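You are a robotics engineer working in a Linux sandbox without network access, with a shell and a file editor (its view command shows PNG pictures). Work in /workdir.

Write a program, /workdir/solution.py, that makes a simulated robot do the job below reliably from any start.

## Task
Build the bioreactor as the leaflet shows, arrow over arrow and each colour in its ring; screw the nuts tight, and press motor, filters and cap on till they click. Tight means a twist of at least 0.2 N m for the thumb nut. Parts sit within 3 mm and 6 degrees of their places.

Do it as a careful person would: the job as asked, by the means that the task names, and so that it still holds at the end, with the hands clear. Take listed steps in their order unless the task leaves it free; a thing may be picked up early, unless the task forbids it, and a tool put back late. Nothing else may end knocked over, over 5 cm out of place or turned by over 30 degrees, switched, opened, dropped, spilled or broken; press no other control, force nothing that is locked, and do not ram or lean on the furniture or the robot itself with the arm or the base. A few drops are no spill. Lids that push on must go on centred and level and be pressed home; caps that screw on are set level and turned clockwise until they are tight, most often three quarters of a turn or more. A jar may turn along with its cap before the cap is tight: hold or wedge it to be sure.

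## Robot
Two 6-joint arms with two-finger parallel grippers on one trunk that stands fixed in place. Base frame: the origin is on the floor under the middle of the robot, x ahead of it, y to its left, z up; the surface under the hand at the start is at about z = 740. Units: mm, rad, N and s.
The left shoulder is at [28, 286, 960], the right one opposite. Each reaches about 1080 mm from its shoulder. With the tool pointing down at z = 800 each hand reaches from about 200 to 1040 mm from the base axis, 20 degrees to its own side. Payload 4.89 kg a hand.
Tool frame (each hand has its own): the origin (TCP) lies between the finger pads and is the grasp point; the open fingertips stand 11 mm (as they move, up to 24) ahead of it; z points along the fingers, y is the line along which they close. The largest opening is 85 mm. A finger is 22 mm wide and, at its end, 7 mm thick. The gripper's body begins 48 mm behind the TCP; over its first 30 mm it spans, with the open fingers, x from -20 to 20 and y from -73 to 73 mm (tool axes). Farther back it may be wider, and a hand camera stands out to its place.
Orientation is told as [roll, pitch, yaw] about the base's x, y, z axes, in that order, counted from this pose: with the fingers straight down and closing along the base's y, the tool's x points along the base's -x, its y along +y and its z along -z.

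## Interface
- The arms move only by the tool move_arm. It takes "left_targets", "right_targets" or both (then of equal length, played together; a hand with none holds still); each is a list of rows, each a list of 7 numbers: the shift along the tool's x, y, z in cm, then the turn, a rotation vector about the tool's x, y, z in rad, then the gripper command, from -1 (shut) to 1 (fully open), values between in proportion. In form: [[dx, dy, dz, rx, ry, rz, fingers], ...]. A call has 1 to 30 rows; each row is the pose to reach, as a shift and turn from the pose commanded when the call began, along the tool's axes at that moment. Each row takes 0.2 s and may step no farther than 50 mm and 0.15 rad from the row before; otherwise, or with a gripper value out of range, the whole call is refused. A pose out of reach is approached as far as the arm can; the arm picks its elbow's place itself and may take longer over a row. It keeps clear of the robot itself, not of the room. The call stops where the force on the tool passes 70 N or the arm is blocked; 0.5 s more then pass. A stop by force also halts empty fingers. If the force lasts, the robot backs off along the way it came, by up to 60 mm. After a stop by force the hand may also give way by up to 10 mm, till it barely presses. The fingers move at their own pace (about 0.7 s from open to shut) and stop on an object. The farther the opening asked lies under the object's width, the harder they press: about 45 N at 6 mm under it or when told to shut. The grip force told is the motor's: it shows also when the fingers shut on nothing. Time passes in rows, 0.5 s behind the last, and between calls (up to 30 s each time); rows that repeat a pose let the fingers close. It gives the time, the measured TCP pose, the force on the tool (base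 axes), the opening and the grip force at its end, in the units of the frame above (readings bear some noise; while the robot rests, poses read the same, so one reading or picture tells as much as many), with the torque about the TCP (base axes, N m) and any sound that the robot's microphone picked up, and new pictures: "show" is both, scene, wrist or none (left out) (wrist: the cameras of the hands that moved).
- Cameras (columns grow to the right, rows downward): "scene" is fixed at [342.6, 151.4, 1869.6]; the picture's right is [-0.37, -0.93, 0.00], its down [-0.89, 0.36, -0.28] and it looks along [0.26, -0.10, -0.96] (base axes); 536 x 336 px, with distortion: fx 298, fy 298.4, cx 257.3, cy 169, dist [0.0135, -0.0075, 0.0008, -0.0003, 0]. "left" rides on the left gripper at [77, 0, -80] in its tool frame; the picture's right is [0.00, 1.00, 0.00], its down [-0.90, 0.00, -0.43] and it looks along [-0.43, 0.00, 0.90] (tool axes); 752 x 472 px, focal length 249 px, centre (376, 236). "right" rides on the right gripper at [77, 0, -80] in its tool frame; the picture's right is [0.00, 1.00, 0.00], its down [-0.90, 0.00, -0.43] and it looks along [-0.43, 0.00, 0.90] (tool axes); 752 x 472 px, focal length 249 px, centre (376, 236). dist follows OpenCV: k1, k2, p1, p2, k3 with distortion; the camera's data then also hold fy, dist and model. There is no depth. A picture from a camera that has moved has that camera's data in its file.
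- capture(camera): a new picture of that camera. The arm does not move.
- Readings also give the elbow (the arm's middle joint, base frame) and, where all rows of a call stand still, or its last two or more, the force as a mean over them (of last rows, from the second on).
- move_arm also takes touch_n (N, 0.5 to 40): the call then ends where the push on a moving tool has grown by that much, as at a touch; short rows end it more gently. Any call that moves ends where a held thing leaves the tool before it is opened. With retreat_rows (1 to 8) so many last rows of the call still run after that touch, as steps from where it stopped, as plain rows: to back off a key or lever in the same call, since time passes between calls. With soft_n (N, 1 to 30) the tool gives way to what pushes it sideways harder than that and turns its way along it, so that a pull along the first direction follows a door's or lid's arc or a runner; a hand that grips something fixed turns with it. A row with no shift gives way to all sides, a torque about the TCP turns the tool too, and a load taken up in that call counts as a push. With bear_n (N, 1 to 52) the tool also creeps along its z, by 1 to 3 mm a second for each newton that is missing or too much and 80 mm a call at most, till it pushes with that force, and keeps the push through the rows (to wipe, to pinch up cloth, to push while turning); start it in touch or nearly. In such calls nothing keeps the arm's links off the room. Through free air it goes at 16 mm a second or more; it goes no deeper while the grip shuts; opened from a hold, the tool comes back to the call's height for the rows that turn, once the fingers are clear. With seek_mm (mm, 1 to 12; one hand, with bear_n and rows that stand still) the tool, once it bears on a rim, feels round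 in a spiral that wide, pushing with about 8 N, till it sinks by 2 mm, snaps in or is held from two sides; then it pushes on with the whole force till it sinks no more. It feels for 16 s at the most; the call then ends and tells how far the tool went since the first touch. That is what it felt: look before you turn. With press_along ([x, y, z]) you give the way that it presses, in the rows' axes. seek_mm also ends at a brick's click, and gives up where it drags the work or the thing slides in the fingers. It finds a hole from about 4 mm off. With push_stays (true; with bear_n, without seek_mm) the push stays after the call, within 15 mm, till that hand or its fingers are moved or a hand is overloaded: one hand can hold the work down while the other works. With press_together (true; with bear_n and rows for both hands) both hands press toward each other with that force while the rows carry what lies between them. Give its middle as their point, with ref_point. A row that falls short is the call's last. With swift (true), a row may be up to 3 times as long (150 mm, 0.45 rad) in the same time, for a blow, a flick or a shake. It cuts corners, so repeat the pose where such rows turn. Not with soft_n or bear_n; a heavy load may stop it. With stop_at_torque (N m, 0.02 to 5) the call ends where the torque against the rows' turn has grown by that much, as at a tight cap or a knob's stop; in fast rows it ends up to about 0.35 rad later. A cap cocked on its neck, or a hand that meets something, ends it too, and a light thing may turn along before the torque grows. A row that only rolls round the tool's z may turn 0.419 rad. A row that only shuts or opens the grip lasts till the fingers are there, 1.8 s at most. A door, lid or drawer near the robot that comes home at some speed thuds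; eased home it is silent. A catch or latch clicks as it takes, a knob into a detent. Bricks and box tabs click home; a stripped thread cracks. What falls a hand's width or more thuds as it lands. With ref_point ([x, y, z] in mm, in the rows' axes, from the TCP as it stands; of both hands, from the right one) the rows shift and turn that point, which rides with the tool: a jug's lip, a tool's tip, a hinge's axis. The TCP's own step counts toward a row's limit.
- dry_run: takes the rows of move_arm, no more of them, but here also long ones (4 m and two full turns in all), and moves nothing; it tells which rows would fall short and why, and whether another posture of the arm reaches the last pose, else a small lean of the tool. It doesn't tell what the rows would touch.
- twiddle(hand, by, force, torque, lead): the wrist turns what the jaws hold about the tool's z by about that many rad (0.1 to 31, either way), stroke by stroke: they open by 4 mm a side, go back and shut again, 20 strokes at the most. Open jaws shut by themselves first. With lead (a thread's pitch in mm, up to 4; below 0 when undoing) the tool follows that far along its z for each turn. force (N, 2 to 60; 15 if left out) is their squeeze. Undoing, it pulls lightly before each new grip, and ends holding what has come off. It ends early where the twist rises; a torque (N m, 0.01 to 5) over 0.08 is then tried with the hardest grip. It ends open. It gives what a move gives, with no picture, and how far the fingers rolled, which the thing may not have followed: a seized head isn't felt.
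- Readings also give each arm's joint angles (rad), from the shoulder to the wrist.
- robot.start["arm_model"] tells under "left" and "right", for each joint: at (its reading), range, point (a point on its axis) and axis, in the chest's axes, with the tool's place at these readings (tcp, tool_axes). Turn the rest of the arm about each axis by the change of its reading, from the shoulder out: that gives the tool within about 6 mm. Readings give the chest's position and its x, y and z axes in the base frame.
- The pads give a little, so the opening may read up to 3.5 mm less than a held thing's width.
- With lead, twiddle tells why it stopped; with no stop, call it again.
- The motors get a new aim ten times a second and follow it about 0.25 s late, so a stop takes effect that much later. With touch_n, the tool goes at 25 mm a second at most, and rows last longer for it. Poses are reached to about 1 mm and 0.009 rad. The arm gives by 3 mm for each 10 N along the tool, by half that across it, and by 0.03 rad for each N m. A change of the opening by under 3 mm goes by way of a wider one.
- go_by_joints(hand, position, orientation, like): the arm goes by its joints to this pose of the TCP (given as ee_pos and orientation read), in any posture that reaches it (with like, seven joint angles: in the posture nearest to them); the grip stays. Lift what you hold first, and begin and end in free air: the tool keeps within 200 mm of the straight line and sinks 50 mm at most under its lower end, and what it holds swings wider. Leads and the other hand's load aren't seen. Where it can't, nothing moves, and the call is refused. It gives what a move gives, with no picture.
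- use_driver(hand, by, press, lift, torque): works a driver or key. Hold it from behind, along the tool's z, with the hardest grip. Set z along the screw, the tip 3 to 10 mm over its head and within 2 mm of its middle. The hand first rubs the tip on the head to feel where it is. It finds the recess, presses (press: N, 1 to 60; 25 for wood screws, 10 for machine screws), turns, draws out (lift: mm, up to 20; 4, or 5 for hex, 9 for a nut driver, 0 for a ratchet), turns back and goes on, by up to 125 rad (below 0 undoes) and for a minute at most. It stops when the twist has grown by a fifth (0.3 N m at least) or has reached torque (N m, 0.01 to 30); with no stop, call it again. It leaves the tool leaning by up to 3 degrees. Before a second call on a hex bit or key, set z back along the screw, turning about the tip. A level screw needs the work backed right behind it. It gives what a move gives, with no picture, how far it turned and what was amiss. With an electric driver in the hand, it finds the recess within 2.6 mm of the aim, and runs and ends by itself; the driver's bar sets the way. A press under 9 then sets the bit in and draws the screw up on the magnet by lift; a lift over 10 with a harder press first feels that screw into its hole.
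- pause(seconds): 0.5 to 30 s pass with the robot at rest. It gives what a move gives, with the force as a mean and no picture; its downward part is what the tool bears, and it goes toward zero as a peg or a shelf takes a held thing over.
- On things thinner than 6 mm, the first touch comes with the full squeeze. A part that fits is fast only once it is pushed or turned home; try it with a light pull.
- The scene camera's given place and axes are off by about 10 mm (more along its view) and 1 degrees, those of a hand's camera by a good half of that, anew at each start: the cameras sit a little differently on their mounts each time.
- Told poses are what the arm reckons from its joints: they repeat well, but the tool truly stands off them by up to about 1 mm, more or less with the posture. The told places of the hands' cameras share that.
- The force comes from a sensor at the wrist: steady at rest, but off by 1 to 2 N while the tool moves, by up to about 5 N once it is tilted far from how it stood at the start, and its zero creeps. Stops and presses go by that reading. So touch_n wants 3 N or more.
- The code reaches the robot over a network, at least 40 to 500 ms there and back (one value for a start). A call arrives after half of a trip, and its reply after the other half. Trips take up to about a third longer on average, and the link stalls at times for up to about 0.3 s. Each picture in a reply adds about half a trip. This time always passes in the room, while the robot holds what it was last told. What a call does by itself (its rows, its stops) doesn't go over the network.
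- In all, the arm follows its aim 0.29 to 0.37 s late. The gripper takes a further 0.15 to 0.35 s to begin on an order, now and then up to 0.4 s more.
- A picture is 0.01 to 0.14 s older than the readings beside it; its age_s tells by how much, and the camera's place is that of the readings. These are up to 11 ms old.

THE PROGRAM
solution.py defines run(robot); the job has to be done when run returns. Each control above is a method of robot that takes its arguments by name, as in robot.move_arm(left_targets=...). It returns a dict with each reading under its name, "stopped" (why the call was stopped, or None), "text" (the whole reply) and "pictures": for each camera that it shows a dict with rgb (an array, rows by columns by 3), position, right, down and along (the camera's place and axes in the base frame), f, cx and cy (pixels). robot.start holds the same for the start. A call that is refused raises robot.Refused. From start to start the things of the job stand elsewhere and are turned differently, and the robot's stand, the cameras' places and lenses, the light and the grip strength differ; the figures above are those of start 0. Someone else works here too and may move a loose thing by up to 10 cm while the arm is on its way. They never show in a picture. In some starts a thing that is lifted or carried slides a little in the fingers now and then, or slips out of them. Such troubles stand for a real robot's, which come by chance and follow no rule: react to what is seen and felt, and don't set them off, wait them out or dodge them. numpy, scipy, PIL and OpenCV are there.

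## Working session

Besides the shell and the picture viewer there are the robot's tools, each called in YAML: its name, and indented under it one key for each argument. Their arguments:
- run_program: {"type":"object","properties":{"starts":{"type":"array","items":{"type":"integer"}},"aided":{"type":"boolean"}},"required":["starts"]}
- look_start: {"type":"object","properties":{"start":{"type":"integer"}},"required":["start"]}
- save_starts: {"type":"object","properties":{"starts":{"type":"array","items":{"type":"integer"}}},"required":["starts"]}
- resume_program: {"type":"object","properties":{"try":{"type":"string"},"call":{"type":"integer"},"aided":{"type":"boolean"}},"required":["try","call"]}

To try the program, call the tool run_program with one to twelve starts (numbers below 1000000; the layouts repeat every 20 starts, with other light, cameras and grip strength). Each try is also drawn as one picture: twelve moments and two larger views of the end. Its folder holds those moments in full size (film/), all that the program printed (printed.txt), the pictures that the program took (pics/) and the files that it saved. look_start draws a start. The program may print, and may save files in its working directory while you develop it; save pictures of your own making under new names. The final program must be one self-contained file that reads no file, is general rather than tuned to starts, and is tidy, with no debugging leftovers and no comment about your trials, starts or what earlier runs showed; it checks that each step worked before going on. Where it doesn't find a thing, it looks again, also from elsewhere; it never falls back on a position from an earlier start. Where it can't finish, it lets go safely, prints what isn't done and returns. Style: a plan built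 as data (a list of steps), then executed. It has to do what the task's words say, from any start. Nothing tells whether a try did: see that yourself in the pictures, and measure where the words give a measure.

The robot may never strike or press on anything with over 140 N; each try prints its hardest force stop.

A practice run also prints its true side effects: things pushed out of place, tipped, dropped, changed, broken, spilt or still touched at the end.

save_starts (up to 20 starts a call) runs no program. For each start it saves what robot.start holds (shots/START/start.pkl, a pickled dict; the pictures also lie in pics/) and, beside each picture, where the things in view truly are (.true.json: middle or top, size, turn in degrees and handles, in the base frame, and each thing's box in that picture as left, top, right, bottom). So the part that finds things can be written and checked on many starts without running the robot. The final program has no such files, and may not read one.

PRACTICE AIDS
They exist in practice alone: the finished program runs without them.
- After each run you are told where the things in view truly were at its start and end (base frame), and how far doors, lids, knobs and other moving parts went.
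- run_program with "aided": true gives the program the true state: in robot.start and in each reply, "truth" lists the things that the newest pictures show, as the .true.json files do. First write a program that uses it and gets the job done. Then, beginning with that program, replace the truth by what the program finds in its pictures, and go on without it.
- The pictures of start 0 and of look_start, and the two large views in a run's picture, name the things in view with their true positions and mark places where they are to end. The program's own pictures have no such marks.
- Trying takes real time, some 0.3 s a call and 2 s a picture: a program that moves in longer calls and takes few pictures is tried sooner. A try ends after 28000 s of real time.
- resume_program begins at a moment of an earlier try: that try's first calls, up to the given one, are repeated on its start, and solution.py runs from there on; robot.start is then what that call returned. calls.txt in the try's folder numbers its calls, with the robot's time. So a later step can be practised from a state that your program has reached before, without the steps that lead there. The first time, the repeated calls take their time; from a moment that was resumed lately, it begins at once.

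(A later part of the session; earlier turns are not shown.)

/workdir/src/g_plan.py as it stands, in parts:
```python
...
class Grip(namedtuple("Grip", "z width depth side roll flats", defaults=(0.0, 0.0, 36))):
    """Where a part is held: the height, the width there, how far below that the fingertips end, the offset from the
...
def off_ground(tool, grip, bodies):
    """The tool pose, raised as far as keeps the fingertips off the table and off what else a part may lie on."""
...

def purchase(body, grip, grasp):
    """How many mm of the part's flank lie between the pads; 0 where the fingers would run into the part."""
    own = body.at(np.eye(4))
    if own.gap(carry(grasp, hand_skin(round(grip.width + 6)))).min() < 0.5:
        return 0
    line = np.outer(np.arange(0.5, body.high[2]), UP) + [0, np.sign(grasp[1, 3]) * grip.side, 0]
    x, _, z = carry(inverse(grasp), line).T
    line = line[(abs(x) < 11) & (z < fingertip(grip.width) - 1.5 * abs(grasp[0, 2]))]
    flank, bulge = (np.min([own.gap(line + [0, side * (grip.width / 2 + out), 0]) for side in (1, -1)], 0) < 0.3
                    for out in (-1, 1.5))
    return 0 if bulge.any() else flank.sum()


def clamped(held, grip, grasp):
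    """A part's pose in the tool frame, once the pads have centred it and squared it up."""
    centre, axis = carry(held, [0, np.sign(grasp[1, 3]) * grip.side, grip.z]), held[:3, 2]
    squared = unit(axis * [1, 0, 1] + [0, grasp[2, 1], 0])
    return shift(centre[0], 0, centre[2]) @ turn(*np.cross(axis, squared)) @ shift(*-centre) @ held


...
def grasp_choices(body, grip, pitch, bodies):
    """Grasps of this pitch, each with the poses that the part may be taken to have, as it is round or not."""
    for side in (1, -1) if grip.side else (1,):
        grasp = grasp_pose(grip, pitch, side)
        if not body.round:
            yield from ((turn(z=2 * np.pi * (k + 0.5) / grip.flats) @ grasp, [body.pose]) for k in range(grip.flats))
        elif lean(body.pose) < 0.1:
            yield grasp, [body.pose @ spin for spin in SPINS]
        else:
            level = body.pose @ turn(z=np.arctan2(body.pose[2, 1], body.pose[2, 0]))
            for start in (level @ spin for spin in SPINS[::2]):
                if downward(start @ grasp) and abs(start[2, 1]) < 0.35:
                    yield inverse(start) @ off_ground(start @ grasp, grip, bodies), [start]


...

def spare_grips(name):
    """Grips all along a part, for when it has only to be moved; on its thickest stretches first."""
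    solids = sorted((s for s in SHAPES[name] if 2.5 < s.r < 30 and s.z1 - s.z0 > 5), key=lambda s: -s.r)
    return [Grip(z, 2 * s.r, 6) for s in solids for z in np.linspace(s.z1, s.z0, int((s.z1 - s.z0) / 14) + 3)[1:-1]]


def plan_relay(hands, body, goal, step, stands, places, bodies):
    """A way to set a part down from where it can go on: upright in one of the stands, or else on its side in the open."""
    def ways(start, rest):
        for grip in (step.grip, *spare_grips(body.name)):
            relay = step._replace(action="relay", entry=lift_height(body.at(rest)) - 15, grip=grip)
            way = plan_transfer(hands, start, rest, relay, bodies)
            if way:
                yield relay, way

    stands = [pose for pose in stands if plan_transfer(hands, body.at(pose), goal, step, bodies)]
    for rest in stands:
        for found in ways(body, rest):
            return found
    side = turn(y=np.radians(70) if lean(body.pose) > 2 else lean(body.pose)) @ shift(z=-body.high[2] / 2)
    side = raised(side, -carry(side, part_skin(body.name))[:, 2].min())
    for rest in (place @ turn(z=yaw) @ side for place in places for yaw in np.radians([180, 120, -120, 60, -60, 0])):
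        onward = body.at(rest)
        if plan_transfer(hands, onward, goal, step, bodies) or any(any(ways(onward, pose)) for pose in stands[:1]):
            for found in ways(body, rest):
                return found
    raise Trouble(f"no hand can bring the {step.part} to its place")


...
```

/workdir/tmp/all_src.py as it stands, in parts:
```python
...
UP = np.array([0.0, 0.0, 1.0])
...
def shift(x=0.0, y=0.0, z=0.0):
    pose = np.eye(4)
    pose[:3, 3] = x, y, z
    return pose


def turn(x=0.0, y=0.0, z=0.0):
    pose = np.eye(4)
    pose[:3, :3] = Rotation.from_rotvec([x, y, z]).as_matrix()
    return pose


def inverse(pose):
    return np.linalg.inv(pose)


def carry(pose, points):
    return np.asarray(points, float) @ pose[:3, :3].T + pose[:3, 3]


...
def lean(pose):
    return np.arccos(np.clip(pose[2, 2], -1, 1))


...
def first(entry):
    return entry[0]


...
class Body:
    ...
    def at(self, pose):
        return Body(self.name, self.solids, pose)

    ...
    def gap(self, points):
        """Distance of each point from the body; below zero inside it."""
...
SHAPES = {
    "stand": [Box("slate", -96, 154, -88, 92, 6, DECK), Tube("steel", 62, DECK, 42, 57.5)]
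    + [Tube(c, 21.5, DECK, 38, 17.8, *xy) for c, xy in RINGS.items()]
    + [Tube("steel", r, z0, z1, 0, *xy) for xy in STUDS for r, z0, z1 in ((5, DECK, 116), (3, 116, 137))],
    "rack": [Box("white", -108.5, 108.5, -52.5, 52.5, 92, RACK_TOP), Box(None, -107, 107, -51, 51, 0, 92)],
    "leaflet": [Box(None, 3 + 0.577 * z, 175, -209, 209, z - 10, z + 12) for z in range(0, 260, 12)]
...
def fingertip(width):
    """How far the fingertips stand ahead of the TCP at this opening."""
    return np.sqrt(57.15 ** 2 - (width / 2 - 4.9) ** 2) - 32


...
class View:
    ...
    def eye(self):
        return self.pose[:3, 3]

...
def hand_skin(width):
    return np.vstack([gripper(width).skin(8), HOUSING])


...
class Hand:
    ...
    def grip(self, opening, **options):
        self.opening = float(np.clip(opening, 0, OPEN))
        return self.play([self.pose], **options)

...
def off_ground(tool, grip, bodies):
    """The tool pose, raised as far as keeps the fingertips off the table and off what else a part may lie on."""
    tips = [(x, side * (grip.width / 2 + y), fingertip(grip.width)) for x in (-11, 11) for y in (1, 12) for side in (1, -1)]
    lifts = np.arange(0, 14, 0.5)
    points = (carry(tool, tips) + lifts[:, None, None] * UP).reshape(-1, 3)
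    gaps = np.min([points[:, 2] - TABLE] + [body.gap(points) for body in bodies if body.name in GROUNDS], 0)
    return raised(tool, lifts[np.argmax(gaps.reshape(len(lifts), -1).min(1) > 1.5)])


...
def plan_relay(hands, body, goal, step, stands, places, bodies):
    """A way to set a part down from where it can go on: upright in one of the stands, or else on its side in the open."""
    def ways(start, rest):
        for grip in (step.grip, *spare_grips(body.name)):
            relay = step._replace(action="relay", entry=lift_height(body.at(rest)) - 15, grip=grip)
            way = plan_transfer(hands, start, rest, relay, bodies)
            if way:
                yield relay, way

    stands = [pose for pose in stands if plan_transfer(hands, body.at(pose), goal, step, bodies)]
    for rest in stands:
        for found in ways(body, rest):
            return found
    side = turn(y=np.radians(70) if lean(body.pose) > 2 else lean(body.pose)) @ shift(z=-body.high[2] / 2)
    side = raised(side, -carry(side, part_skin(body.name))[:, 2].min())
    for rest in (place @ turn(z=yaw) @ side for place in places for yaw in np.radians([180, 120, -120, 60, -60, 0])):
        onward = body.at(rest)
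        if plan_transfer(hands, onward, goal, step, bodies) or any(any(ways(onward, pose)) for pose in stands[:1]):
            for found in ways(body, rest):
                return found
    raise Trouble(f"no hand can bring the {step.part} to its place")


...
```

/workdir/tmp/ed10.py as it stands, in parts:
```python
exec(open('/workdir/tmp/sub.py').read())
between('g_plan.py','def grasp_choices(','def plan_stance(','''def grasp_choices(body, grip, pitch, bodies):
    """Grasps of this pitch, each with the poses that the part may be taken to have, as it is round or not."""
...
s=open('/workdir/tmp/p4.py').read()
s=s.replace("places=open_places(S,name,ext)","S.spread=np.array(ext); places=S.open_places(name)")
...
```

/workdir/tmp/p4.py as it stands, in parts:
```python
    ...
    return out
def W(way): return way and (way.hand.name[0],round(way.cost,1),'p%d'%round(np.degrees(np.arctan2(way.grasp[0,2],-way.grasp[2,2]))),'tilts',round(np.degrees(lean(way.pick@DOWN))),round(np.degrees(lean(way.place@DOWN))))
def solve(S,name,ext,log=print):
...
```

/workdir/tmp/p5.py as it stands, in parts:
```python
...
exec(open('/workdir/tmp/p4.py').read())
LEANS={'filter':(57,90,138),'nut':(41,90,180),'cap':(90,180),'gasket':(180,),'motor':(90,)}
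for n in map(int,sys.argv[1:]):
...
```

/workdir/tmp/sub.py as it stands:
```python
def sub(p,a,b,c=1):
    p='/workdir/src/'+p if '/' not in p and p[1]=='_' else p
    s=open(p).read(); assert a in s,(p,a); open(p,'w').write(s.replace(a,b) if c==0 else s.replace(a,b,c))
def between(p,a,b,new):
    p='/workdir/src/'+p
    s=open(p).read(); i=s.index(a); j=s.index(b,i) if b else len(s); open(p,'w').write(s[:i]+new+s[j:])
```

```bash
cd /workdir && kill -- -$(cat /tmp/bash_jobs.1000/a8793ef1a38d/pid); cat > tmp/ed11.py <<'E'
exec(open('/workdir/tmp/sub.py').read())
sub('g_plan.py','''                    yield inverse(start) @ off_ground(start @ grasp, grip, bodies), [start]
''','''                    deeper = [shift(z=-z * np.sign(np.cos(pitch))) @ grasp for z in (0, 4, 8, 12)]
                    cleared = [inverse(start) @ off_ground(start @ tool, grip, bodies) for tool in deeper]
                    yield max(cleared, key=lambda tool: min(purchase(body, grip, tool), 9)), [start]
''')
between('g_plan.py','def purchase(','def clamped(','''def purchase(body, grip, grasp):
    """How many mm of the part's flank lie between the pads; 0 where the fingers would run into the part."""
    own = body.at(np.eye(4))
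    line = np.outer(np.arange(0.5, body.high[2]), UP) + [0, np.sign(grasp[1, 3]) * grip.side, 0]
    x, _, z = carry(inverse(grasp), line).T
    line = line[(abs(x) < 11) & (z < fingertip(grip.width) - 1.5 * abs(grasp[0, 2]))]
    flank, bulge = (np.min([own.gap(line + [0, side * (grip.width / 2 + out), 0]) for side in (1, -1)], 0) < 0.3
                    for out in (-1, 1.5))
    skin = carry(grasp, hand_skin(round(grip.width + 6)))
    skin = skin[np.all((skin > own.low - 1) & (skin < own.high + 1), 1)]
    return 0 if bulge.any() or np.any(own.gap(skin) < 0.5) else flank.sum()


''')
between('g_plan.py','def spare_grips(','def plan_relay(','''def spare_grips(step):
    """Grips all along a slim part, for when it has only to be moved; on its thickest stretches first."""
    if max(solid.r for solid in SHAPES[step.part]) > 30:
        return [step.grip]
    solids = sorted((s for s in SHAPES[step.part] if s.colour and s.r > 2.9 and s.z1 - s.z0 > 5), key=lambda s: -s.r)
    return [Grip(z, 2 * s.r, 6) for s in solids for z in np.linspace(s.z1, s.z0, int((s.z1 - s.z0) / 16) + 3)[1:-1]]


''')
sub('g_plan.py','for grip in (step.grip, *spare_grips(body.name)):','for grip in spare_grips(step):')
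E
python3 tmp/ed11.py && sed -i "s/'gasket':(180,),/'gasket':(),/" tmp/p5.py && python3 tmp/p4.py && (timeout 420 python3 tmp/p5.py 0 > tmp/p5a.txt 2>&1 & timeout 420 python3 tmp/p5.py 1 > tmp/p5b.txt 2>&1 ; wait); cat tmp/p5a.txt tmp/p5b.txt | sed "s/'tilts', //g; s/[()',]//g; s/  */ /g" | cut -c1-230
```

```text
015_start4 stirrer: [ 759.47 -151.51  754.54] yaw -178.70 lean 81.48
  direct ('l', np.float64(15.5), 'p24', 'tilts', 57, 24) 1.2 s
015_start12 air filter: [ 497.41 -340.21  763.98] yaw -159.13 lean 140.47
  relay ('r', np.float64(34.2), 'p96', 'tilts', 48, 26) [15.9 28.   6. ] to [582. 184. 749.] 70 8.2 s
  direct ('r', np.float64(13.0), 'p12', 'tilts', 45, 12) 3.0 s
014_start10 temperature probe: [ 803.81 -457.91  851.96] yaw 52.62 lean 87.20
  relay ('r', np.float64(28.5), 'p-96', 'tilts', 9, 9) [65.8  6.   6. ] to [ 648. -460.  744.] 87 7.5 s
  direct ('r', np.float64(23.4), 'p48', 'tilts', 39, 48) 0.8 s
014_start3 oxygen probe: [ 805.1  -334.18  863.5 ] yaw 138.66 lean 95.22
  relay ('r', np.float64(28.8), 'p-108', 'tilts', 13, 13) [52.7 12.   6. ] to [ 641. -428.  758.] 95 6.8 s
  direct ('l', np.float64(21.8), 'p36', 'tilts', 59, 36) 1.6 s
0 yellow bottle 90 [ 630. -452. 757.] OK relay r 19.4 p84 6 6 [42.7 33.8 6. ] to [ 569. -512. 757.] 90 7.3 s direct r 19.8 p60 30 60 0.6 s
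0 green bottle 90 [ 662. -559. 757.] OK direct r 16.4 p48 42 48 0.9 s
0 blue bottle 90 [ 593. -186. 757.] OK relay r 35.1 p60 36 60 [42.7 33.8 6. ] to [ 563. -512. 740.] 0 4.5 s direct r 2.7 p0 0 0 0.8 s
0 nut 1 41 [436. 220. 745.] OK direct l 8.1 p0 41 0 2.2 s
0 nut 1 90 [412. 238. 753.] OK direct l 18.3 p36 54 36 1.5 s
0 nut 1 180 [455. 222. 756.] ***FAIL FAIL 50.8 s
0 nut 3 41 [494. -61. 745.] OK direct r 12.5 p36 5 36 2.2 s
0 nut 3 90 [524. -95. 753.] OK direct l 19.5 p48 42 48 1.8 s
0 nut 3 180 [511. -84. 756.] ***FAIL FAIL 55.9 s
0 stirrer 90 [ 485. -249. 761.] OK direct r 16.4 p36 54 36 1.0 s
0 temperature probe 90 [ 703. -393. 855.] OK relay r 31.9 p108 18 18 [99.2 15.8 6. ] to [ 622. -512. 748.] 90 8.0 s direct r 30.1 p60 30 60 0.5 s
0 oxygen probe 90 [ 688. -308. 855.] OK direct r 40.8 p60 30 60 0.6 s
0 acidity probe 90 [ 835. -317. 855.] OK direct r 24.4 p36 54 36 2.1 s
0 sampling pipe 90 [ 783. -439. 855.] OK relay r 21.7 p72 18 18 [84.3 15.8 6. ] to [ 614. -512. 748.] 90 6.9 s direct r 35.3 p36 54 36 1.1 s
0 sparger 90 [ 707. -453. 855.] OK direct r 37.7 p60 30 60 0.6 s
0 condenser 90 [ 798. -289. 857.] OK direct r 20.9 p36 54 36 1.8 s
0 motor 90 [805. 127. 756.] OK relay l 20.4 p36 54 36 [ 5.5 31.6 6. ] to [563. 178. 740.] 0 6.5 s direct l 1.6 p0 0 0 1.4 s
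0 cap 90 [ 907. -277. 747.] OK relay r 23.4 p-84 6 6 [15.8 14.8 6. ] to [ 574. -512. 747.] 90 16.5 s relay r 20.4 p36 54 36 [15.8 14.8 6. ] to [ 563. -512. 740.] 0 15.0 s direct r 13.1 p6 6 6 3.3 s
0 cap 180 [ 998. -291. 762.] ***FAIL FAIL 62.5 s
0 air filter 57 [ 617. -159. 745.] OK direct r 22.8 p24 33 24 1.1 s
0 air filter 90 [ 680. -177. 754.] OK relay r 34.2 p84 21 6 [15.9 28. 6. ] to [ 579. -512. 754.] 90 7.3 s relay r 18.5 p36 54 36 [15.9 28. 6. ] to [ 563. -512. 740.] 0 4.3 s direct r 7.3 p0 0 0 0.6 s
0 air filter 138 [ 629. -210. 764.] OK relay r 26.8 p96 42 26 [15.9 28. 6. ] to [ 578. -512. 749.] 70 6.0 s direct r 13.3 p12 45 12 1.5 s
0 exhaust filter 57 [ 584. -317. 745.] OK direct r 11.8 p0 57 0 2.4 s
0 exhaust filter 90 [ 539. -303. 754.] OK relay r 17.6 p48 42 48 [15.9 28. 6. ] to [ 563. -512. 740.] 0 5.6 s direct r 4.1 p0 0 0 0.7 s
0 exhaust filter 138 [ 569. -317. 764.] OK relay r 23.3 p96 42 26 [15.9 28. 6. ] to [ 578. -512. 749.] 70 5.8 s direct r 11.3 p0 57 0 1.8 s
1 yellow bottle 90 [ 706. -478. 757.] OK direct r 16.0 p48 42 48 0.7 s
1 green bottle 90 [ 616. -221. 757.] OK direct l 16.3 p36 54 36 1.5 s
1 blue bottle 90 [636. -41. 757.] OK direct l 40.5 p48 46 48 2.3 s
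1 nut 1 41 [861. 214. 745.] OK direct l 13.1 p24 17 24 1.3 s
1 nut 1 90 [835. 200. 753.] OK direct l 19.0 p36 54 36 0.8 s
1 nut 1 180 [864. 211. 756.] ***FAIL FAIL 39.4 s
1 nut 3 41 [606. 10. 745.] OK direct r 10.1 p0 41 0 4.2 s
1 nut 3 90 [615. 39. 753.] OK relay r 16.1 p96 6 6 [10.5 26.6 6. ] to [557. 102. 753.] 90 7.4 s direct r 19.4 p36 54 36 1.9 s
1 nut 3 180 [617. 17. 756.] ***FAIL FAIL 62.4 s
1 stirrer 90 [ 619. -200. 761.] OK direct r 17.0 p36 54 36 0.7 s
1 temperature probe 90 [ 946. -283. 855.] OK direct r 25.3 p-36 54 36 0.5 s
1 oxygen probe 90 [ 806. -205. 855.] OK relay r 26.1 p96 6 6 [99.2 15.8 6. ] to [608. 102. 748.] 90 6.6 s direct r 21.8 p36 54 36 2.0 s
1 acidity probe 90 [ 774. -156. 855.] OK relay r 22.6 p84 6 6 [99.2 15.8 6. ] to [608. 102. 748.] 90 8.4 s direct r 21.0 p36 54 36 1.9 s
1 sampling pipe 90 [ 900. -266. 855.] OK direct r 60.7 p60 36 60 0.4 s
1 sparger 90 [ 866. -252. 855.] OK direct r 41.8 p36 54 36 0.9 s
1 condenser 90 [ 894. -255. 857.] OK relay r 22.4 p-84 6 6 [23. 20.4 6. ] to [586. 102. 750.] 90 3.3 s direct r 19.9 p36 54 36 1.5 s
1 motor 90 [ 571. -401. 756.] OK relay r 18.0 p36 54 36 [ 5.5 31.6 6. ] to [ 549. -408. 740.] 0 4.9 s direct r 3.1 p0 0 0 0.7 s
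1 cap 90 [ 642. -123. 747.] OK relay l 19.6 p36 54 36 [15.8 14.8 6. ] to [549. 102. 740.] 0 17.1 s direct l 14.3 p0 0 0 5.8 s
1 cap 180 [ 601. -123. 762.] ***FAIL FAIL 99.2 s
1 air filter 57 [545. -89. 745.] OK direct l 12.9 p12 45 12 3.7 s
1 air filter 90 [541. -34. 754.] OK relay r 16.9 p36 54 36 [15.9 28. 6. ] to [549. -48. 740.] 0 8.9 s direct l 7.6 p0 0 0 2.4 s
1 air filter 138 [533. -41. 764.] OK relay l 22.2 p84 54 14 [15.9 28. 6. ] to [563. -48. 749.] 70 9.4 s direct l 12.9 p12 45 12 3.0 s
1 exhaust filter 57 [935. -26. 745.] OK relay r 17.2 p48 9 48 [15.9 28. 6. ] to [549. -18. 740.] 0 4.7 s direct l 4.6 p0 0 0 1.0 s
1 exhaust filter 90 [927. 3. 754.] OK relay r 39.3 p-108 27 18 [15.9 28. 6. ] to [564. 12. 754.] 90 7.6 s relay r 18.3 p36 54 36 [15.9 28. 6. ] to [549. 12. 740.] 0 5.8 s direct l 4.6 p0 0 0 1.0 s
1 exhaust filter 138 [900. -9. 764.] ***FAIL FAIL 45.6 s
```

```bash
cd /workdir && cat > tmp/ed12.py <<'E'
exec(open('/workdir/tmp/sub.py').read())
sub('g_plan.py','lifts = np.arange(0, 14, 0.5)','lifts = np.arange(0, 24, 0.5)')
sub('g_plan.py','''    side = turn(y=np.radians(70) if lean(body.pose) > 2 else lean(body.pose)) @ shift(z=-body.high[2] / 2)
''','''    tilt = lean(body.pose) if lean(body.pose) < 2 else max(lean(body.pose) - np.pi / 2, 1.2)
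    side = turn(y=tilt) @ shift(z=-body.high[2] / 2)
''')
E
python3 tmp/ed12.py && cat > tmp/p6.py <<'E'
s=open('/workdir/tmp/p5.py').read().replace("'filter':(57,90,138),'nut':(41,90,180),'cap':(90,180)","'filter':(),'nut':(180,),'cap':(180,)").replace("(90,)):","()):").replace("'motor':(90,)","'motor':()")
exec(s)
E
(timeout 200 python3 tmp/p6.py 0 > tmp/p5a.txt 2>&1 & timeout 200 python3 tmp/p6.py 1 > tmp/p5b.txt 2>&1 ; wait); cat tmp/p5a.txt tmp/p5b.txt | sed "s/'tilts', //g; s/[()',]//g; s/  */ /g" | cut -c1-260
python3 mk.py goon=1 attempts=5 wall=3300 skip12=screw,tighten skip13=screw,tighten "drop12=yellow bottle@0.2,nut 1@0.3,temperature probe@0.3,cap@0.3" "drop13=gasket@0.2,head plate@0.15,nut 2@0.2,stirrer@0.15,sparger@0.3,motor@0.2,exhaust filter@0.3"; grep -n "^_SKIP\|^_DROP=\|^ATTEMPTS\|^_GOON" solution.py; python3 -m pyflakes tmp/all_src.py 2>&1 | head
```

```text
0 nut 1 180 [476. 233. 756.] OK relay l 33.2 p-132 48 42 [10.5 26.6 6. ] to [571. 238. 753.] 90 6.1 s direct r 19.4 p36 54 36 1.1 s
0 nut 3 180 [ 491. -100. 756.] OK relay r 29.7 p120 60 30 [10.5 26.6 6. ] to [571. 178. 753.] 90 5.3 s direct r 19.5 p36 54 36 1.7 s
0 cap 180 [1006. -252. 762.] OK relay r 42.6 p120 60 30 [ 5.5 12.4 6. ] to [ 574. -512. 747.] 90 17.1 s relay r 20.4 p36 54 36 [15.8 14.8 6. ] to [ 563. -512. 740.] 0 15.3 s direct r 13.1 p6 6 6 2.5 s
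1 nut 1 180 [858. 231. 756.] OK relay l 32.9 p-132 48 42 [10.5 26.6 6. ] to [557. 342. 753.] 90 4.2 s direct r 19.2 p36 54 36 0.7 s
1 nut 3 180 [596. 34. 756.] OK relay l 53.3 p-132 48 42 [10.5 26.6 6. ] to [557. 102. 753.] 90 8.0 s direct r 19.4 p36 54 36 1.8 s
1 cap 180 [ 595. -109. 762.] OK relay r 45.9 p120 60 30 [15.8 14.8 6. ] to [560. 102. 747.] 90 20.7 s relay r 19.8 p36 54 36 [15.8 14.8 6. ] to [549. 102. 740.] 0 16.1 s direct l 14.3 p0 0 0 5.7 s
1226:ATTEMPTS = 8
1727:_SKIP={(548, 116): ['screw', 'tighten'], (474, 26): ['screw', 'tighten']}
1728:_DROP={(548, 116): ['yellow bottle@0.2', 'nut 1@0.3', 'temperature probe@0.3', 'cap@0.3'], (474, 26): ['gasket@0.2', 'head plate@0.15', 'nut 2@0.2', 'stirrer@0.15', 'sparger@0.3', 'motor@0.2', 'exhaust filter@0.3']}
1731:_GOON=True
1732:ATTEMPTS=5
python3.13: No module named pyflakes
```

run_program:
  starts: [3,4,12,13]

```text
start 3: the program ran to its end; ended at 1371 s after 484 calls; force stops 0; side effects: none; picture: runs/016_start3/film.png
truly, at the start (base frame, mm): bioreactor stand middle [834.0, -17.0, 809.0], turned -84.0 degrees; base bottle middle [626.0, -390.0, 776.0], turned -178.0 degrees; antifoam bottle middle [728.0, -459.0, 776.0], turned -177.0 degrees; glucose bottle middle [798.0, -507.0, 776.0], turned 144.0 degrees; culture vessel middle [661.0, 302.0, 785.0], turned 1.0 degrees; vessel gasket middle [643.0, 119.0, 746.0], turned 3.0 degrees; head plate middle [833.0, 288.0, 753.0], turned -87.0 degrees; acidity probe middle [818.0, -274.0, 827.0], turned -87.0 degrees; oxygen probe middle [821.0, -324.0, 827.0], turned -87.0 degrees; temperature probe middle [823.0, -374.0, 827.0], turned -87.0 degrees; gas sparger middle [826.0, -424.0, 820.0], turned -87.0 degrees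; sampling pipe middle [874.0, -421.0, 826.0], turned -87.0 degrees; exhaust condenser middle [871.0, -366.0, 869.0], turned -87.0 degrees; stirrer shaft middle [1038.0, -376.0, 804.0], turned 111.0 degrees; thumb nut middle [640.0, -117.0, 748.0], turned 176.0 degrees; thumb nut middle [683.0, -45.0, 748.0], turned -168.0 degrees
truly, at the end (base frame, mm): bioreactor stand middle [834.0, -17.0, 809.0], turned -84.0 degrees; base bottle middle [795.0, -118.0, 800.0], turned -132.0 degrees; antifoam bottle middle [843.0, -112.0, 800.0], turned -160.0 degrees; glucose bottle middle [890.0, -108.0, 800.0], turned -130.0 degrees; culture vessel middle [829.0, 13.0, 809.0], turned -12.0 degrees; head plate middle [829.0, 12.0, 870.0], turned -84.0 degrees; acidity probe middle [794.0, 27.0, 848.0], turned -113.0 degrees; oxygen probe middle [798.0, -10.0, 848.0], turned -4.0 degrees; temperature probe middle [834.0, -26.0, 848.0], turned -34.0 degrees; gas sparger middle [825.0, 50.0, 841.0], turned 6.0 degrees; sampling pipe middle [864.0, -3.0, 847.0], turned -155.0 degrees; exhaust condenser middle [859.0, 35.0, 890.0], turned -44.0 degrees; stirrer shaft middle [829.0, 12.0, 849.0], turned 137.0 degrees; thumb nut middle [781.0, 67.0, 873.0], turned 146.0 degrees; thumb nut middle [900.0, 21.0, 873.0], turned 145.0 degrees; thumb nut middle [794.0, -51.0, 872.0], turned -79.0 degrees
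gasket: the gasket is not where it was
The bioreactor is built.

start 4: the program ran to its end; ended at 1561 s after 492 calls; force stops 0; side effects: none; picture: runs/016_start4/film.png
truly, at the start (base frame, mm): bioreactor stand middle [787.0, 3.0, 809.0], turned -8.0 degrees; base bottle middle [612.0, -100.0, 776.0], turned 175.0 degrees; antifoam bottle middle [629.0, -239.0, 776.0], turned 152.0 degrees; glucose bottle middle [957.0, -350.0, 776.0], turned 140.0 degrees; culture vessel middle [580.0, 548.0, 785.0], turned -159.0 degrees; vessel gasket middle [598.0, 307.0, 746.0], turned -101.0 degrees; head plate middle [792.0, 421.0, 753.0], turned 3.0 degrees; acidity probe middle [791.0, -155.0, 827.0], turned -90.0 degrees; oxygen probe middle [791.0, -205.0, 827.0], turned -90.0 degrees; temperature probe middle [791.0, -255.0, 827.0], turned -90.0 degrees; gas sparger middle [791.0, -305.0, 820.0], turned -90.0 degrees; sampling pipe middle [839.0, -305.0, 826.0], turned -90.0 degrees; exhaust condenser middle [839.0, -250.0, 869.0], turned -90.0 degrees; stirrer shaft middle [696.0, -152.0, 765.0], turned 92.0 degrees; thumb nut middle [533.0, 43.0, 748.0], turned -106.0 degrees; thumb nut middle [618.0, 55.0, 748.0], turned -70.0 degrees
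truly, at the end (base frame, mm): bioreactor stand middle [787.0, 3.0, 809.0], turned -8.0 degrees; base bottle middle [875.0, -61.0, 800.0], turned 87.0 degrees; antifoam bottle middle [882.0, -13.0, 800.0], turned 178.0 degrees; glucose bottle middle [888.0, 35.0, 800.0], turned -178.0 degrees; culture vessel middle [757.0, 6.0, 809.0], turned 168.0 degrees; head plate middle [758.0, 5.0, 870.0], turned -8.0 degrees; acidity probe middle [734.0, -25.0, 848.0], turned -49.0 degrees; oxygen probe middle [772.0, -31.0, 848.0], turned -108.0 degrees; temperature probe middle [795.0, -1.0, 848.0], turned -139.0 degrees; gas sparger middle [720.0, 10.0, 841.0], turned -98.0 degrees; sampling pipe middle [781.0, 34.0, 847.0], turned -78.0 degrees; exhaust condenser middle [744.0, 40.0, 890.0], turned 21.0 degrees; stirrer shaft middle [757.0, 5.0, 849.0], turned -107.0 degrees; thumb nut middle [693.0, -27.0, 873.0], turned -113.0 degrees; thumb nut middle [810.0, -44.0, 872.0], turned 153.0 degrees; thumb nut middle [767.0, 77.0, 873.0], turned 176.0 degrees
vessel: the vessel slipped
nut 1: the nut 1 is not where it was
The bioreactor is built.

start 12: the program ran to its end; ended at 1301 s after 374 calls; force stops 0; side effects: none; picture: runs/016_start12/film.png
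truly, at the start (base frame, mm): bioreactor stand middle [612.0, -85.0, 809.0], turned -90.0 degrees; base bottle middle [469.0, -43.0, 776.0], turned 146.0 degrees; antifoam bottle middle [478.0, -196.0, 776.0], turned -81.0 degrees; glucose bottle middle [709.0, -504.0, 776.0], turned -177.0 degrees; culture vessel middle [477.0, 353.0, 785.0], turned 136.0 degrees; vessel gasket middle [476.0, 159.0, 746.0], turned -17.0 degrees; head plate middle [670.0, 228.0, 753.0], turned -88.0 degrees; acidity probe middle [653.0, -276.0, 827.0], turned -95.0 degrees; oxygen probe middle [648.0, -326.0, 827.0], turned -95.0 degrees; temperature probe middle [643.0, -376.0, 827.0], turned -95.0 degrees; gas sparger middle [638.0, -426.0, 820.0], turned -95.0 degrees; sampling pipe middle [686.0, -430.0, 826.0], turned -95.0 degrees; exhaust condenser middle [691.0, -376.0, 869.0], turned -95.0 degrees; stirrer shaft middle [789.0, -428.0, 804.0], turned 157.0 degrees; thumb nut middle [480.0, -136.0, 748.0], turned -138.0 degrees; thumb nut middle [751.0, -121.0, 748.0], turned 73.0 degrees
truly, at the end (base frame, mm): bioreactor stand middle [612.0, -85.0, 809.0], turned -90.0 degrees; base bottle middle [562.0, -181.0, 800.0], turned 146.0 degrees; antifoam bottle middle [611.0, -181.0, 800.0], turned -88.0 degrees; glucose bottle middle [658.0, -181.0, 800.0], turned -88.0 degrees; culture vessel middle [610.0, -56.0, 809.0], turned 106.0 degrees; head plate middle [610.0, -55.0, 870.0], turned -90.0 degrees; acidity probe middle [577.0, -36.0, 848.0], turned -130.0 degrees; oxygen probe middle [577.0, -74.0, 848.0], turned -10.0 degrees; temperature probe middle [611.0, -93.0, 848.0], turned -69.0 degrees; sampling pipe middle [643.0, -73.0, 847.0], turned -60.0 degrees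; stirrer shaft middle [610.0, -55.0, 849.0], turned -173.0 degrees; thumb nut middle [569.0, -114.0, 879.0], turned -89.0 degrees; thumb nut middle [682.0, -55.0, 879.0], turned -15.0 degrees; thumb nut middle [569.0, 4.0, 879.0], turned -77.0 degrees; stirrer motor middle [610.0, -55.0, 930.0], turned -4.0 degrees; inlet filter middle [610.0, -16.0, 905.0], turned -36.0 degrees
yellow bottle: the yellow bottle was dropped for practice
nut 1: the nut 1 was dropped for practice
temperature probe: the temperature probe was dropped for practice
cap: the cap was dropped for practice
air filter: the air filter had to be set down first
The bioreactor is built.

start 13: the program ran to its end; ended at 1933 s after 514 calls; force stops 0; side effects: none; picture: runs/016_start13/film.png
truly, at the start (base frame, mm): bioreactor stand middle [762.0, -135.0, 809.0], turned -90.0 degrees; base bottle middle [561.0, -544.0, 776.0], turned -85.0 degrees; antifoam bottle middle [591.0, -156.0, 776.0], turned 157.0 degrees; glucose bottle middle [633.0, -562.0, 776.0], turned -17.0 degrees; culture vessel middle [581.0, 312.0, 785.0], turned 153.0 degrees; vessel gasket middle [603.0, 73.0, 746.0], turned -92.0 degrees; head plate middle [786.0, 199.0, 753.0], turned 180.0 degrees; acidity probe middle [760.0, -381.0, 827.0], turned -88.0 degrees; oxygen probe middle [762.0, -431.0, 827.0], turned -88.0 degrees; temperature probe middle [763.0, -481.0, 827.0], turned -88.0 degrees; gas sparger middle [765.0, -531.0, 820.0], turned -88.0 degrees; sampling pipe middle [813.0, -529.0, 826.0], turned -88.0 degrees; exhaust condenser middle [811.0, -474.0, 869.0], turned -88.0 degrees; stirrer shaft middle [627.0, -274.0, 804.0], turned -140.0 degrees; thumb nut middle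 [872.0, 41.0, 748.0], turned -48.0 degrees; thumb nut middle [719.0, 37.0, 748.0], turned 5.0 degrees
truly, at the end (base frame, mm): bioreactor stand middle [762.0, -135.0, 809.0], turned -90.0 degrees; base bottle middle [712.0, -231.0, 800.0], turned -20.0 degrees; antifoam bottle middle [760.0, -230.0, 800.0], turned 146.0 degrees; glucose bottle middle [809.0, -231.0, 800.0], turned 12.0 degrees; culture vessel middle [760.0, -105.0, 809.0], turned 123.0 degrees; head plate middle [759.0, -104.0, 870.0], turned -90.0 degrees; acidity probe middle [726.0, -85.0, 848.0], turned -111.0 degrees; oxygen probe middle [727.0, -123.0, 848.0], turned -10.0 degrees; temperature probe middle [759.0, -143.0, 848.0], turned -40.0 degrees; gas sparger middle [915.0, -539.0, 746.0], turned 79.0 degrees; sampling pipe middle [792.0, -124.0, 847.0], turned -60.0 degrees; exhaust condenser middle [792.0, -86.0, 890.0], turned -40.0 degrees; stirrer shaft middle [759.0, -104.0, 849.0], turned -119.0 degrees; thumb nut middle [719.0, -164.0, 879.0], turned -87.0 degrees; thumb nut middle [719.0, -46.0, 879.0], turned 2.0 degrees; thumb nut middle [832.0, -105.0, 879.0], turned 137.0 degrees
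gasket: the gasket was dropped for practice
head plate: the head plate was dropped for practice
nut 2: the nut 2 was dropped for practice
stirrer: the stirrer was dropped for practice
sparger: the sparger was dropped for practice
sparger: the sparger is not where it was
sparger: the sparger is not where it was
sparger: the sparger is not where it was
sparger: the sparger is not where it was
DEV GAVE UP sparger
motor: the motor was dropped for practice
exhaust filter: the exhaust filter was dropped for practice
The bioreactor is built.
```

View /workdir/runs/016_start3/film.png

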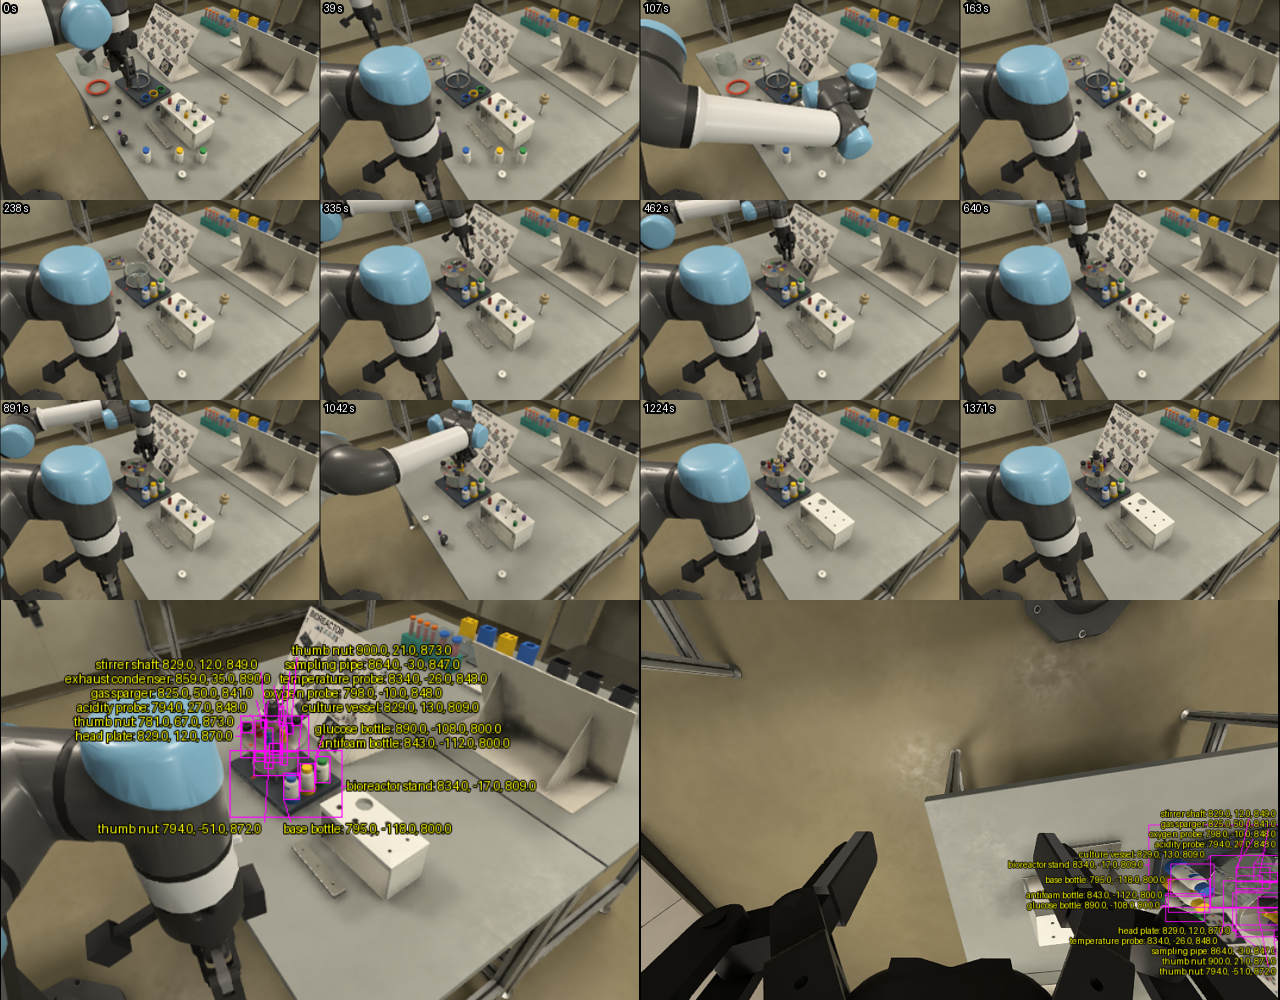

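```bash
cd /workdir; for r in 3 4; do echo == $r; grep -n "STATE\|PRINT\|stance\|run down\|tightened\|sought\|search\|close\|relay\|END" runs/016_start$r/calls.log | cut -c1-150; done; cat runs/016_start3/printed.txt | tail -20; ls runs/016_start3
```

```text
== 3
38:   >> STATE 13 yellow bottle cpu 27 wall 99
61:   >> STATE 25 green bottle cpu 29 wall 142
83:   >> STATE 36 blue bottle cpu 32 wall 173
105:   >> STATE 47 vessel cpu 35 wall 202
128:   >> STATE 59 gasket cpu 38 wall 243
132:   >> PRINT gasket: the gasket is not where it was
134:   >> STATE 61 survey cpu 46 wall 260
169:   >> STATE 75 gasket cpu 52 wall 308
194:   >> STATE 86 head plate cpu 64 wall 352
216:   >> STATE 97 nut 1 cpu 68 wall 391
235:   >>   sought [-1.12  0.22 -0.46]
240:   >> STATE 109 nut 1 cpu 72 wall 428
241:   >> stance nut 1 left 10.9 pitch 12
330:   >>   run down 34.058179160996694
333:   >> STATE 198 nut 2 cpu 78 wall 779
352:   >>   sought [ 0.24  1.01 -0.58]
357:   >> STATE 210 nut 2 cpu 81 wall 842
358:   >> stance nut 2 left 2.4 pitch 0
389:   >>   run down 33.9916193645399
392:   >> STATE 241 nut 3 cpu 88 wall 1072
416:   >> STATE 254 nut 3 cpu 91 wall 1120
417:   >> stance nut 3 right 2.5 pitch 0
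447:   >>   run down 34.00925012070587
450:   >> STATE 284 nuts cpu 98 wall 1378
451:   >> stance nut 3 right 2.5 pitch 0
462:   >>   tightened nut 3 6.218211466743339 True
465:   >> stance nut 2 left 2.4 pitch 0
477:   >>   tightened nut 2 5.000788124530243 True
480:   >> stance nut 1 left 10.9 pitch 12
507:   >>   tightened nut 1 7.839474051489249 True
510:   >> stance nut 3 right 2.5 pitch 0
517:   >>   tightened nut 3 0.1 True
520:   >> stance nut 2 left 2.4 pitch 0
528:   >>   tightened nut 2 0.1 True
531:   >> STATE 349 stirrer cpu 114 wall 1767
555:   >> STATE 362 temperature probe cpu 117 wall 1819
578:   >> STATE 374 oxygen probe cpu 122 wall 1870
601:   >> STATE 386 acidity probe cpu 126 wall 1923
624:   >> STATE 398 sampling pipe cpu 131 wall 1985
646:   >> STATE 409 sparger cpu 137 wall 2038
669:   >> STATE 421 condenser cpu 144 wall 2102
691:   >> STATE 432 motor cpu 148 wall 2146
714:   >> STATE 444 cap cpu 152 wall 2195
735:   >>   sought [-0.06  0.49  2.52]
741:   >> STATE 459 air filter cpu 159 wall 2273
764:   >> STATE 471 exhaust filter cpu 164 wall 2318
788:   >> PRINT The bioreactor is built.
789:   >> END wall 2366
== 4
38:   >> search stirrer 0.65 [ 759.  -148.5  755.8] 82
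44:   >>   close [np.float64(0.66), np.float64(0.58)] [ 759.6 -149.9  757.3] 82
45:   >> STATE 18 yellow bottle cpu 33 wall 132
67:   >> STATE 29 green bottle cpu 37 wall 165
89:   >> STATE 40 blue bottle cpu 40 wall 195
111:   >> STATE 51 vessel cpu 43 wall 228
121:   >> PRINT vessel: the vessel slipped
123:   >> STATE 58 survey cpu 45 wall 248
159:   >> STATE 72 vessel cpu 51 wall 295
181:   >> STATE 83 gasket cpu 54 wall 329
206:   >> STATE 94 head plate cpu 64 wall 371
231:   >> STATE 107 nut 1 cpu 68 wall 423
237:   >> PRINT nut 1: the nut 1 is not where it was
239:   >> STATE 110 survey cpu 69 wall 433
272:   >> STATE 124 nut 1 cpu 74 wall 480
291:   >>   sought [-1.34  0.53 -0.31]
296:   >> STATE 136 nut 1 cpu 77 wall 516
297:   >> stance nut 1 left 2.3 pitch 0
307:   >>   run down 6.0216515736683185
310:   >> STATE 146 nut 2 cpu 80 wall 550
330:   >>   sought [-0.78  0.27 -0.29]
335:   >> STATE 159 nut 2 cpu 83 wall 599
336:   >> stance nut 2 right 2.1 pitch 0
366:   >>   run down 33.99949439106431
369:   >> STATE 189 nut 3 cpu 91 wall 750
392:   >> STATE 201 nut 3 cpu 93 wall 797
393:   >> stance nut 3 right 2.5 pitch 0
412:   >>   run down 15.436582681446808
415:   >> STATE 220 nuts cpu 99 wall 927
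416:   >> stance nut 3 right 2.5 pitch 0
451:   >>   tightened nut 3 25.616366067133754 True
454:   >> stance nut 2 right 2.1 pitch 0
464:   >>   tightened nut 2 3.962169282657613 True
467:   >> stance nut 1 left 2.3 pitch 0
510:   >>   tightened nut 1 33.83718582068669 True
513:   >> stance nut 3 right 2.5 pitch 0
521:   >>   tightened nut 3 0.29431831898439276 True
524:   >> stance nut 2 right 2.1 pitch 0
535:   >>   tightened nut 2 2.7603323456076096 True
538:   >> stance nut 1 left 2.3 pitch 0
550:   >>   tightened nut 1 5.031967043834296 True
553:   >> stance nut 3 right 2.5 pitch 0
561:   >>   tightened nut 3 0.29321251130888815 True
564:   >> stance nut 2 right 2.1 pitch 0
571:   >>   tightened nut 2 0.21474167659271853 True
574:   >> STATE 354 stirrer cpu 140 wall 1969
596:   >>   sought [-0.2  -0.33  0.02]
601:   >> STATE 369 temperature probe cpu 144 wall 2095
625:   >> STATE 382 oxygen probe cpu 147 wall 2156
648:   >> STATE 394 acidity probe cpu 152 wall 2208
672:   >> STATE 407 sampling pipe cpu 157 wall 2256
694:   >> STATE 418 sparger cpu 163 wall 2305
717:   >> STATE 430 condenser cpu 168 wall 2354
739:   >> STATE 441 motor cpu 171 wall 2395
762:   >> STATE 453 cap cpu 175 wall 2444
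787:   >> STATE 467 air filter cpu 181 wall 2510
810:   >> STATE 479 exhaust filter cpu 185 wall 2558
834:   >> PRINT The bioreactor is built.
835:   >> END wall 2611
gasket: the gasket is not where it was
The bioreactor is built.
calls.log
calls.txt
film
film.png
pics
printed.txt
replies.pkl
solution.py
state_0013.pkl
state_0025.pkl
state_0036.pkl
state_0047.pkl
state_0059.pkl
state_0061.pkl
state_0075.pkl
state_0086.pkl
state_0097.pkl
state_0109.pkl
state_0198.pkl
state_0210.pkl
state_0241.pkl
state_0254.pkl
state_0284.pkl
state_0349.pkl
state_0362.pkl
state_0374.pkl
state_0386.pkl
state_0398.pkl
state_0409.pkl
state_0421.pkl
state_0432.pkl
state_0444.pkl
state_0459.pkl
state_0471.pkl
```

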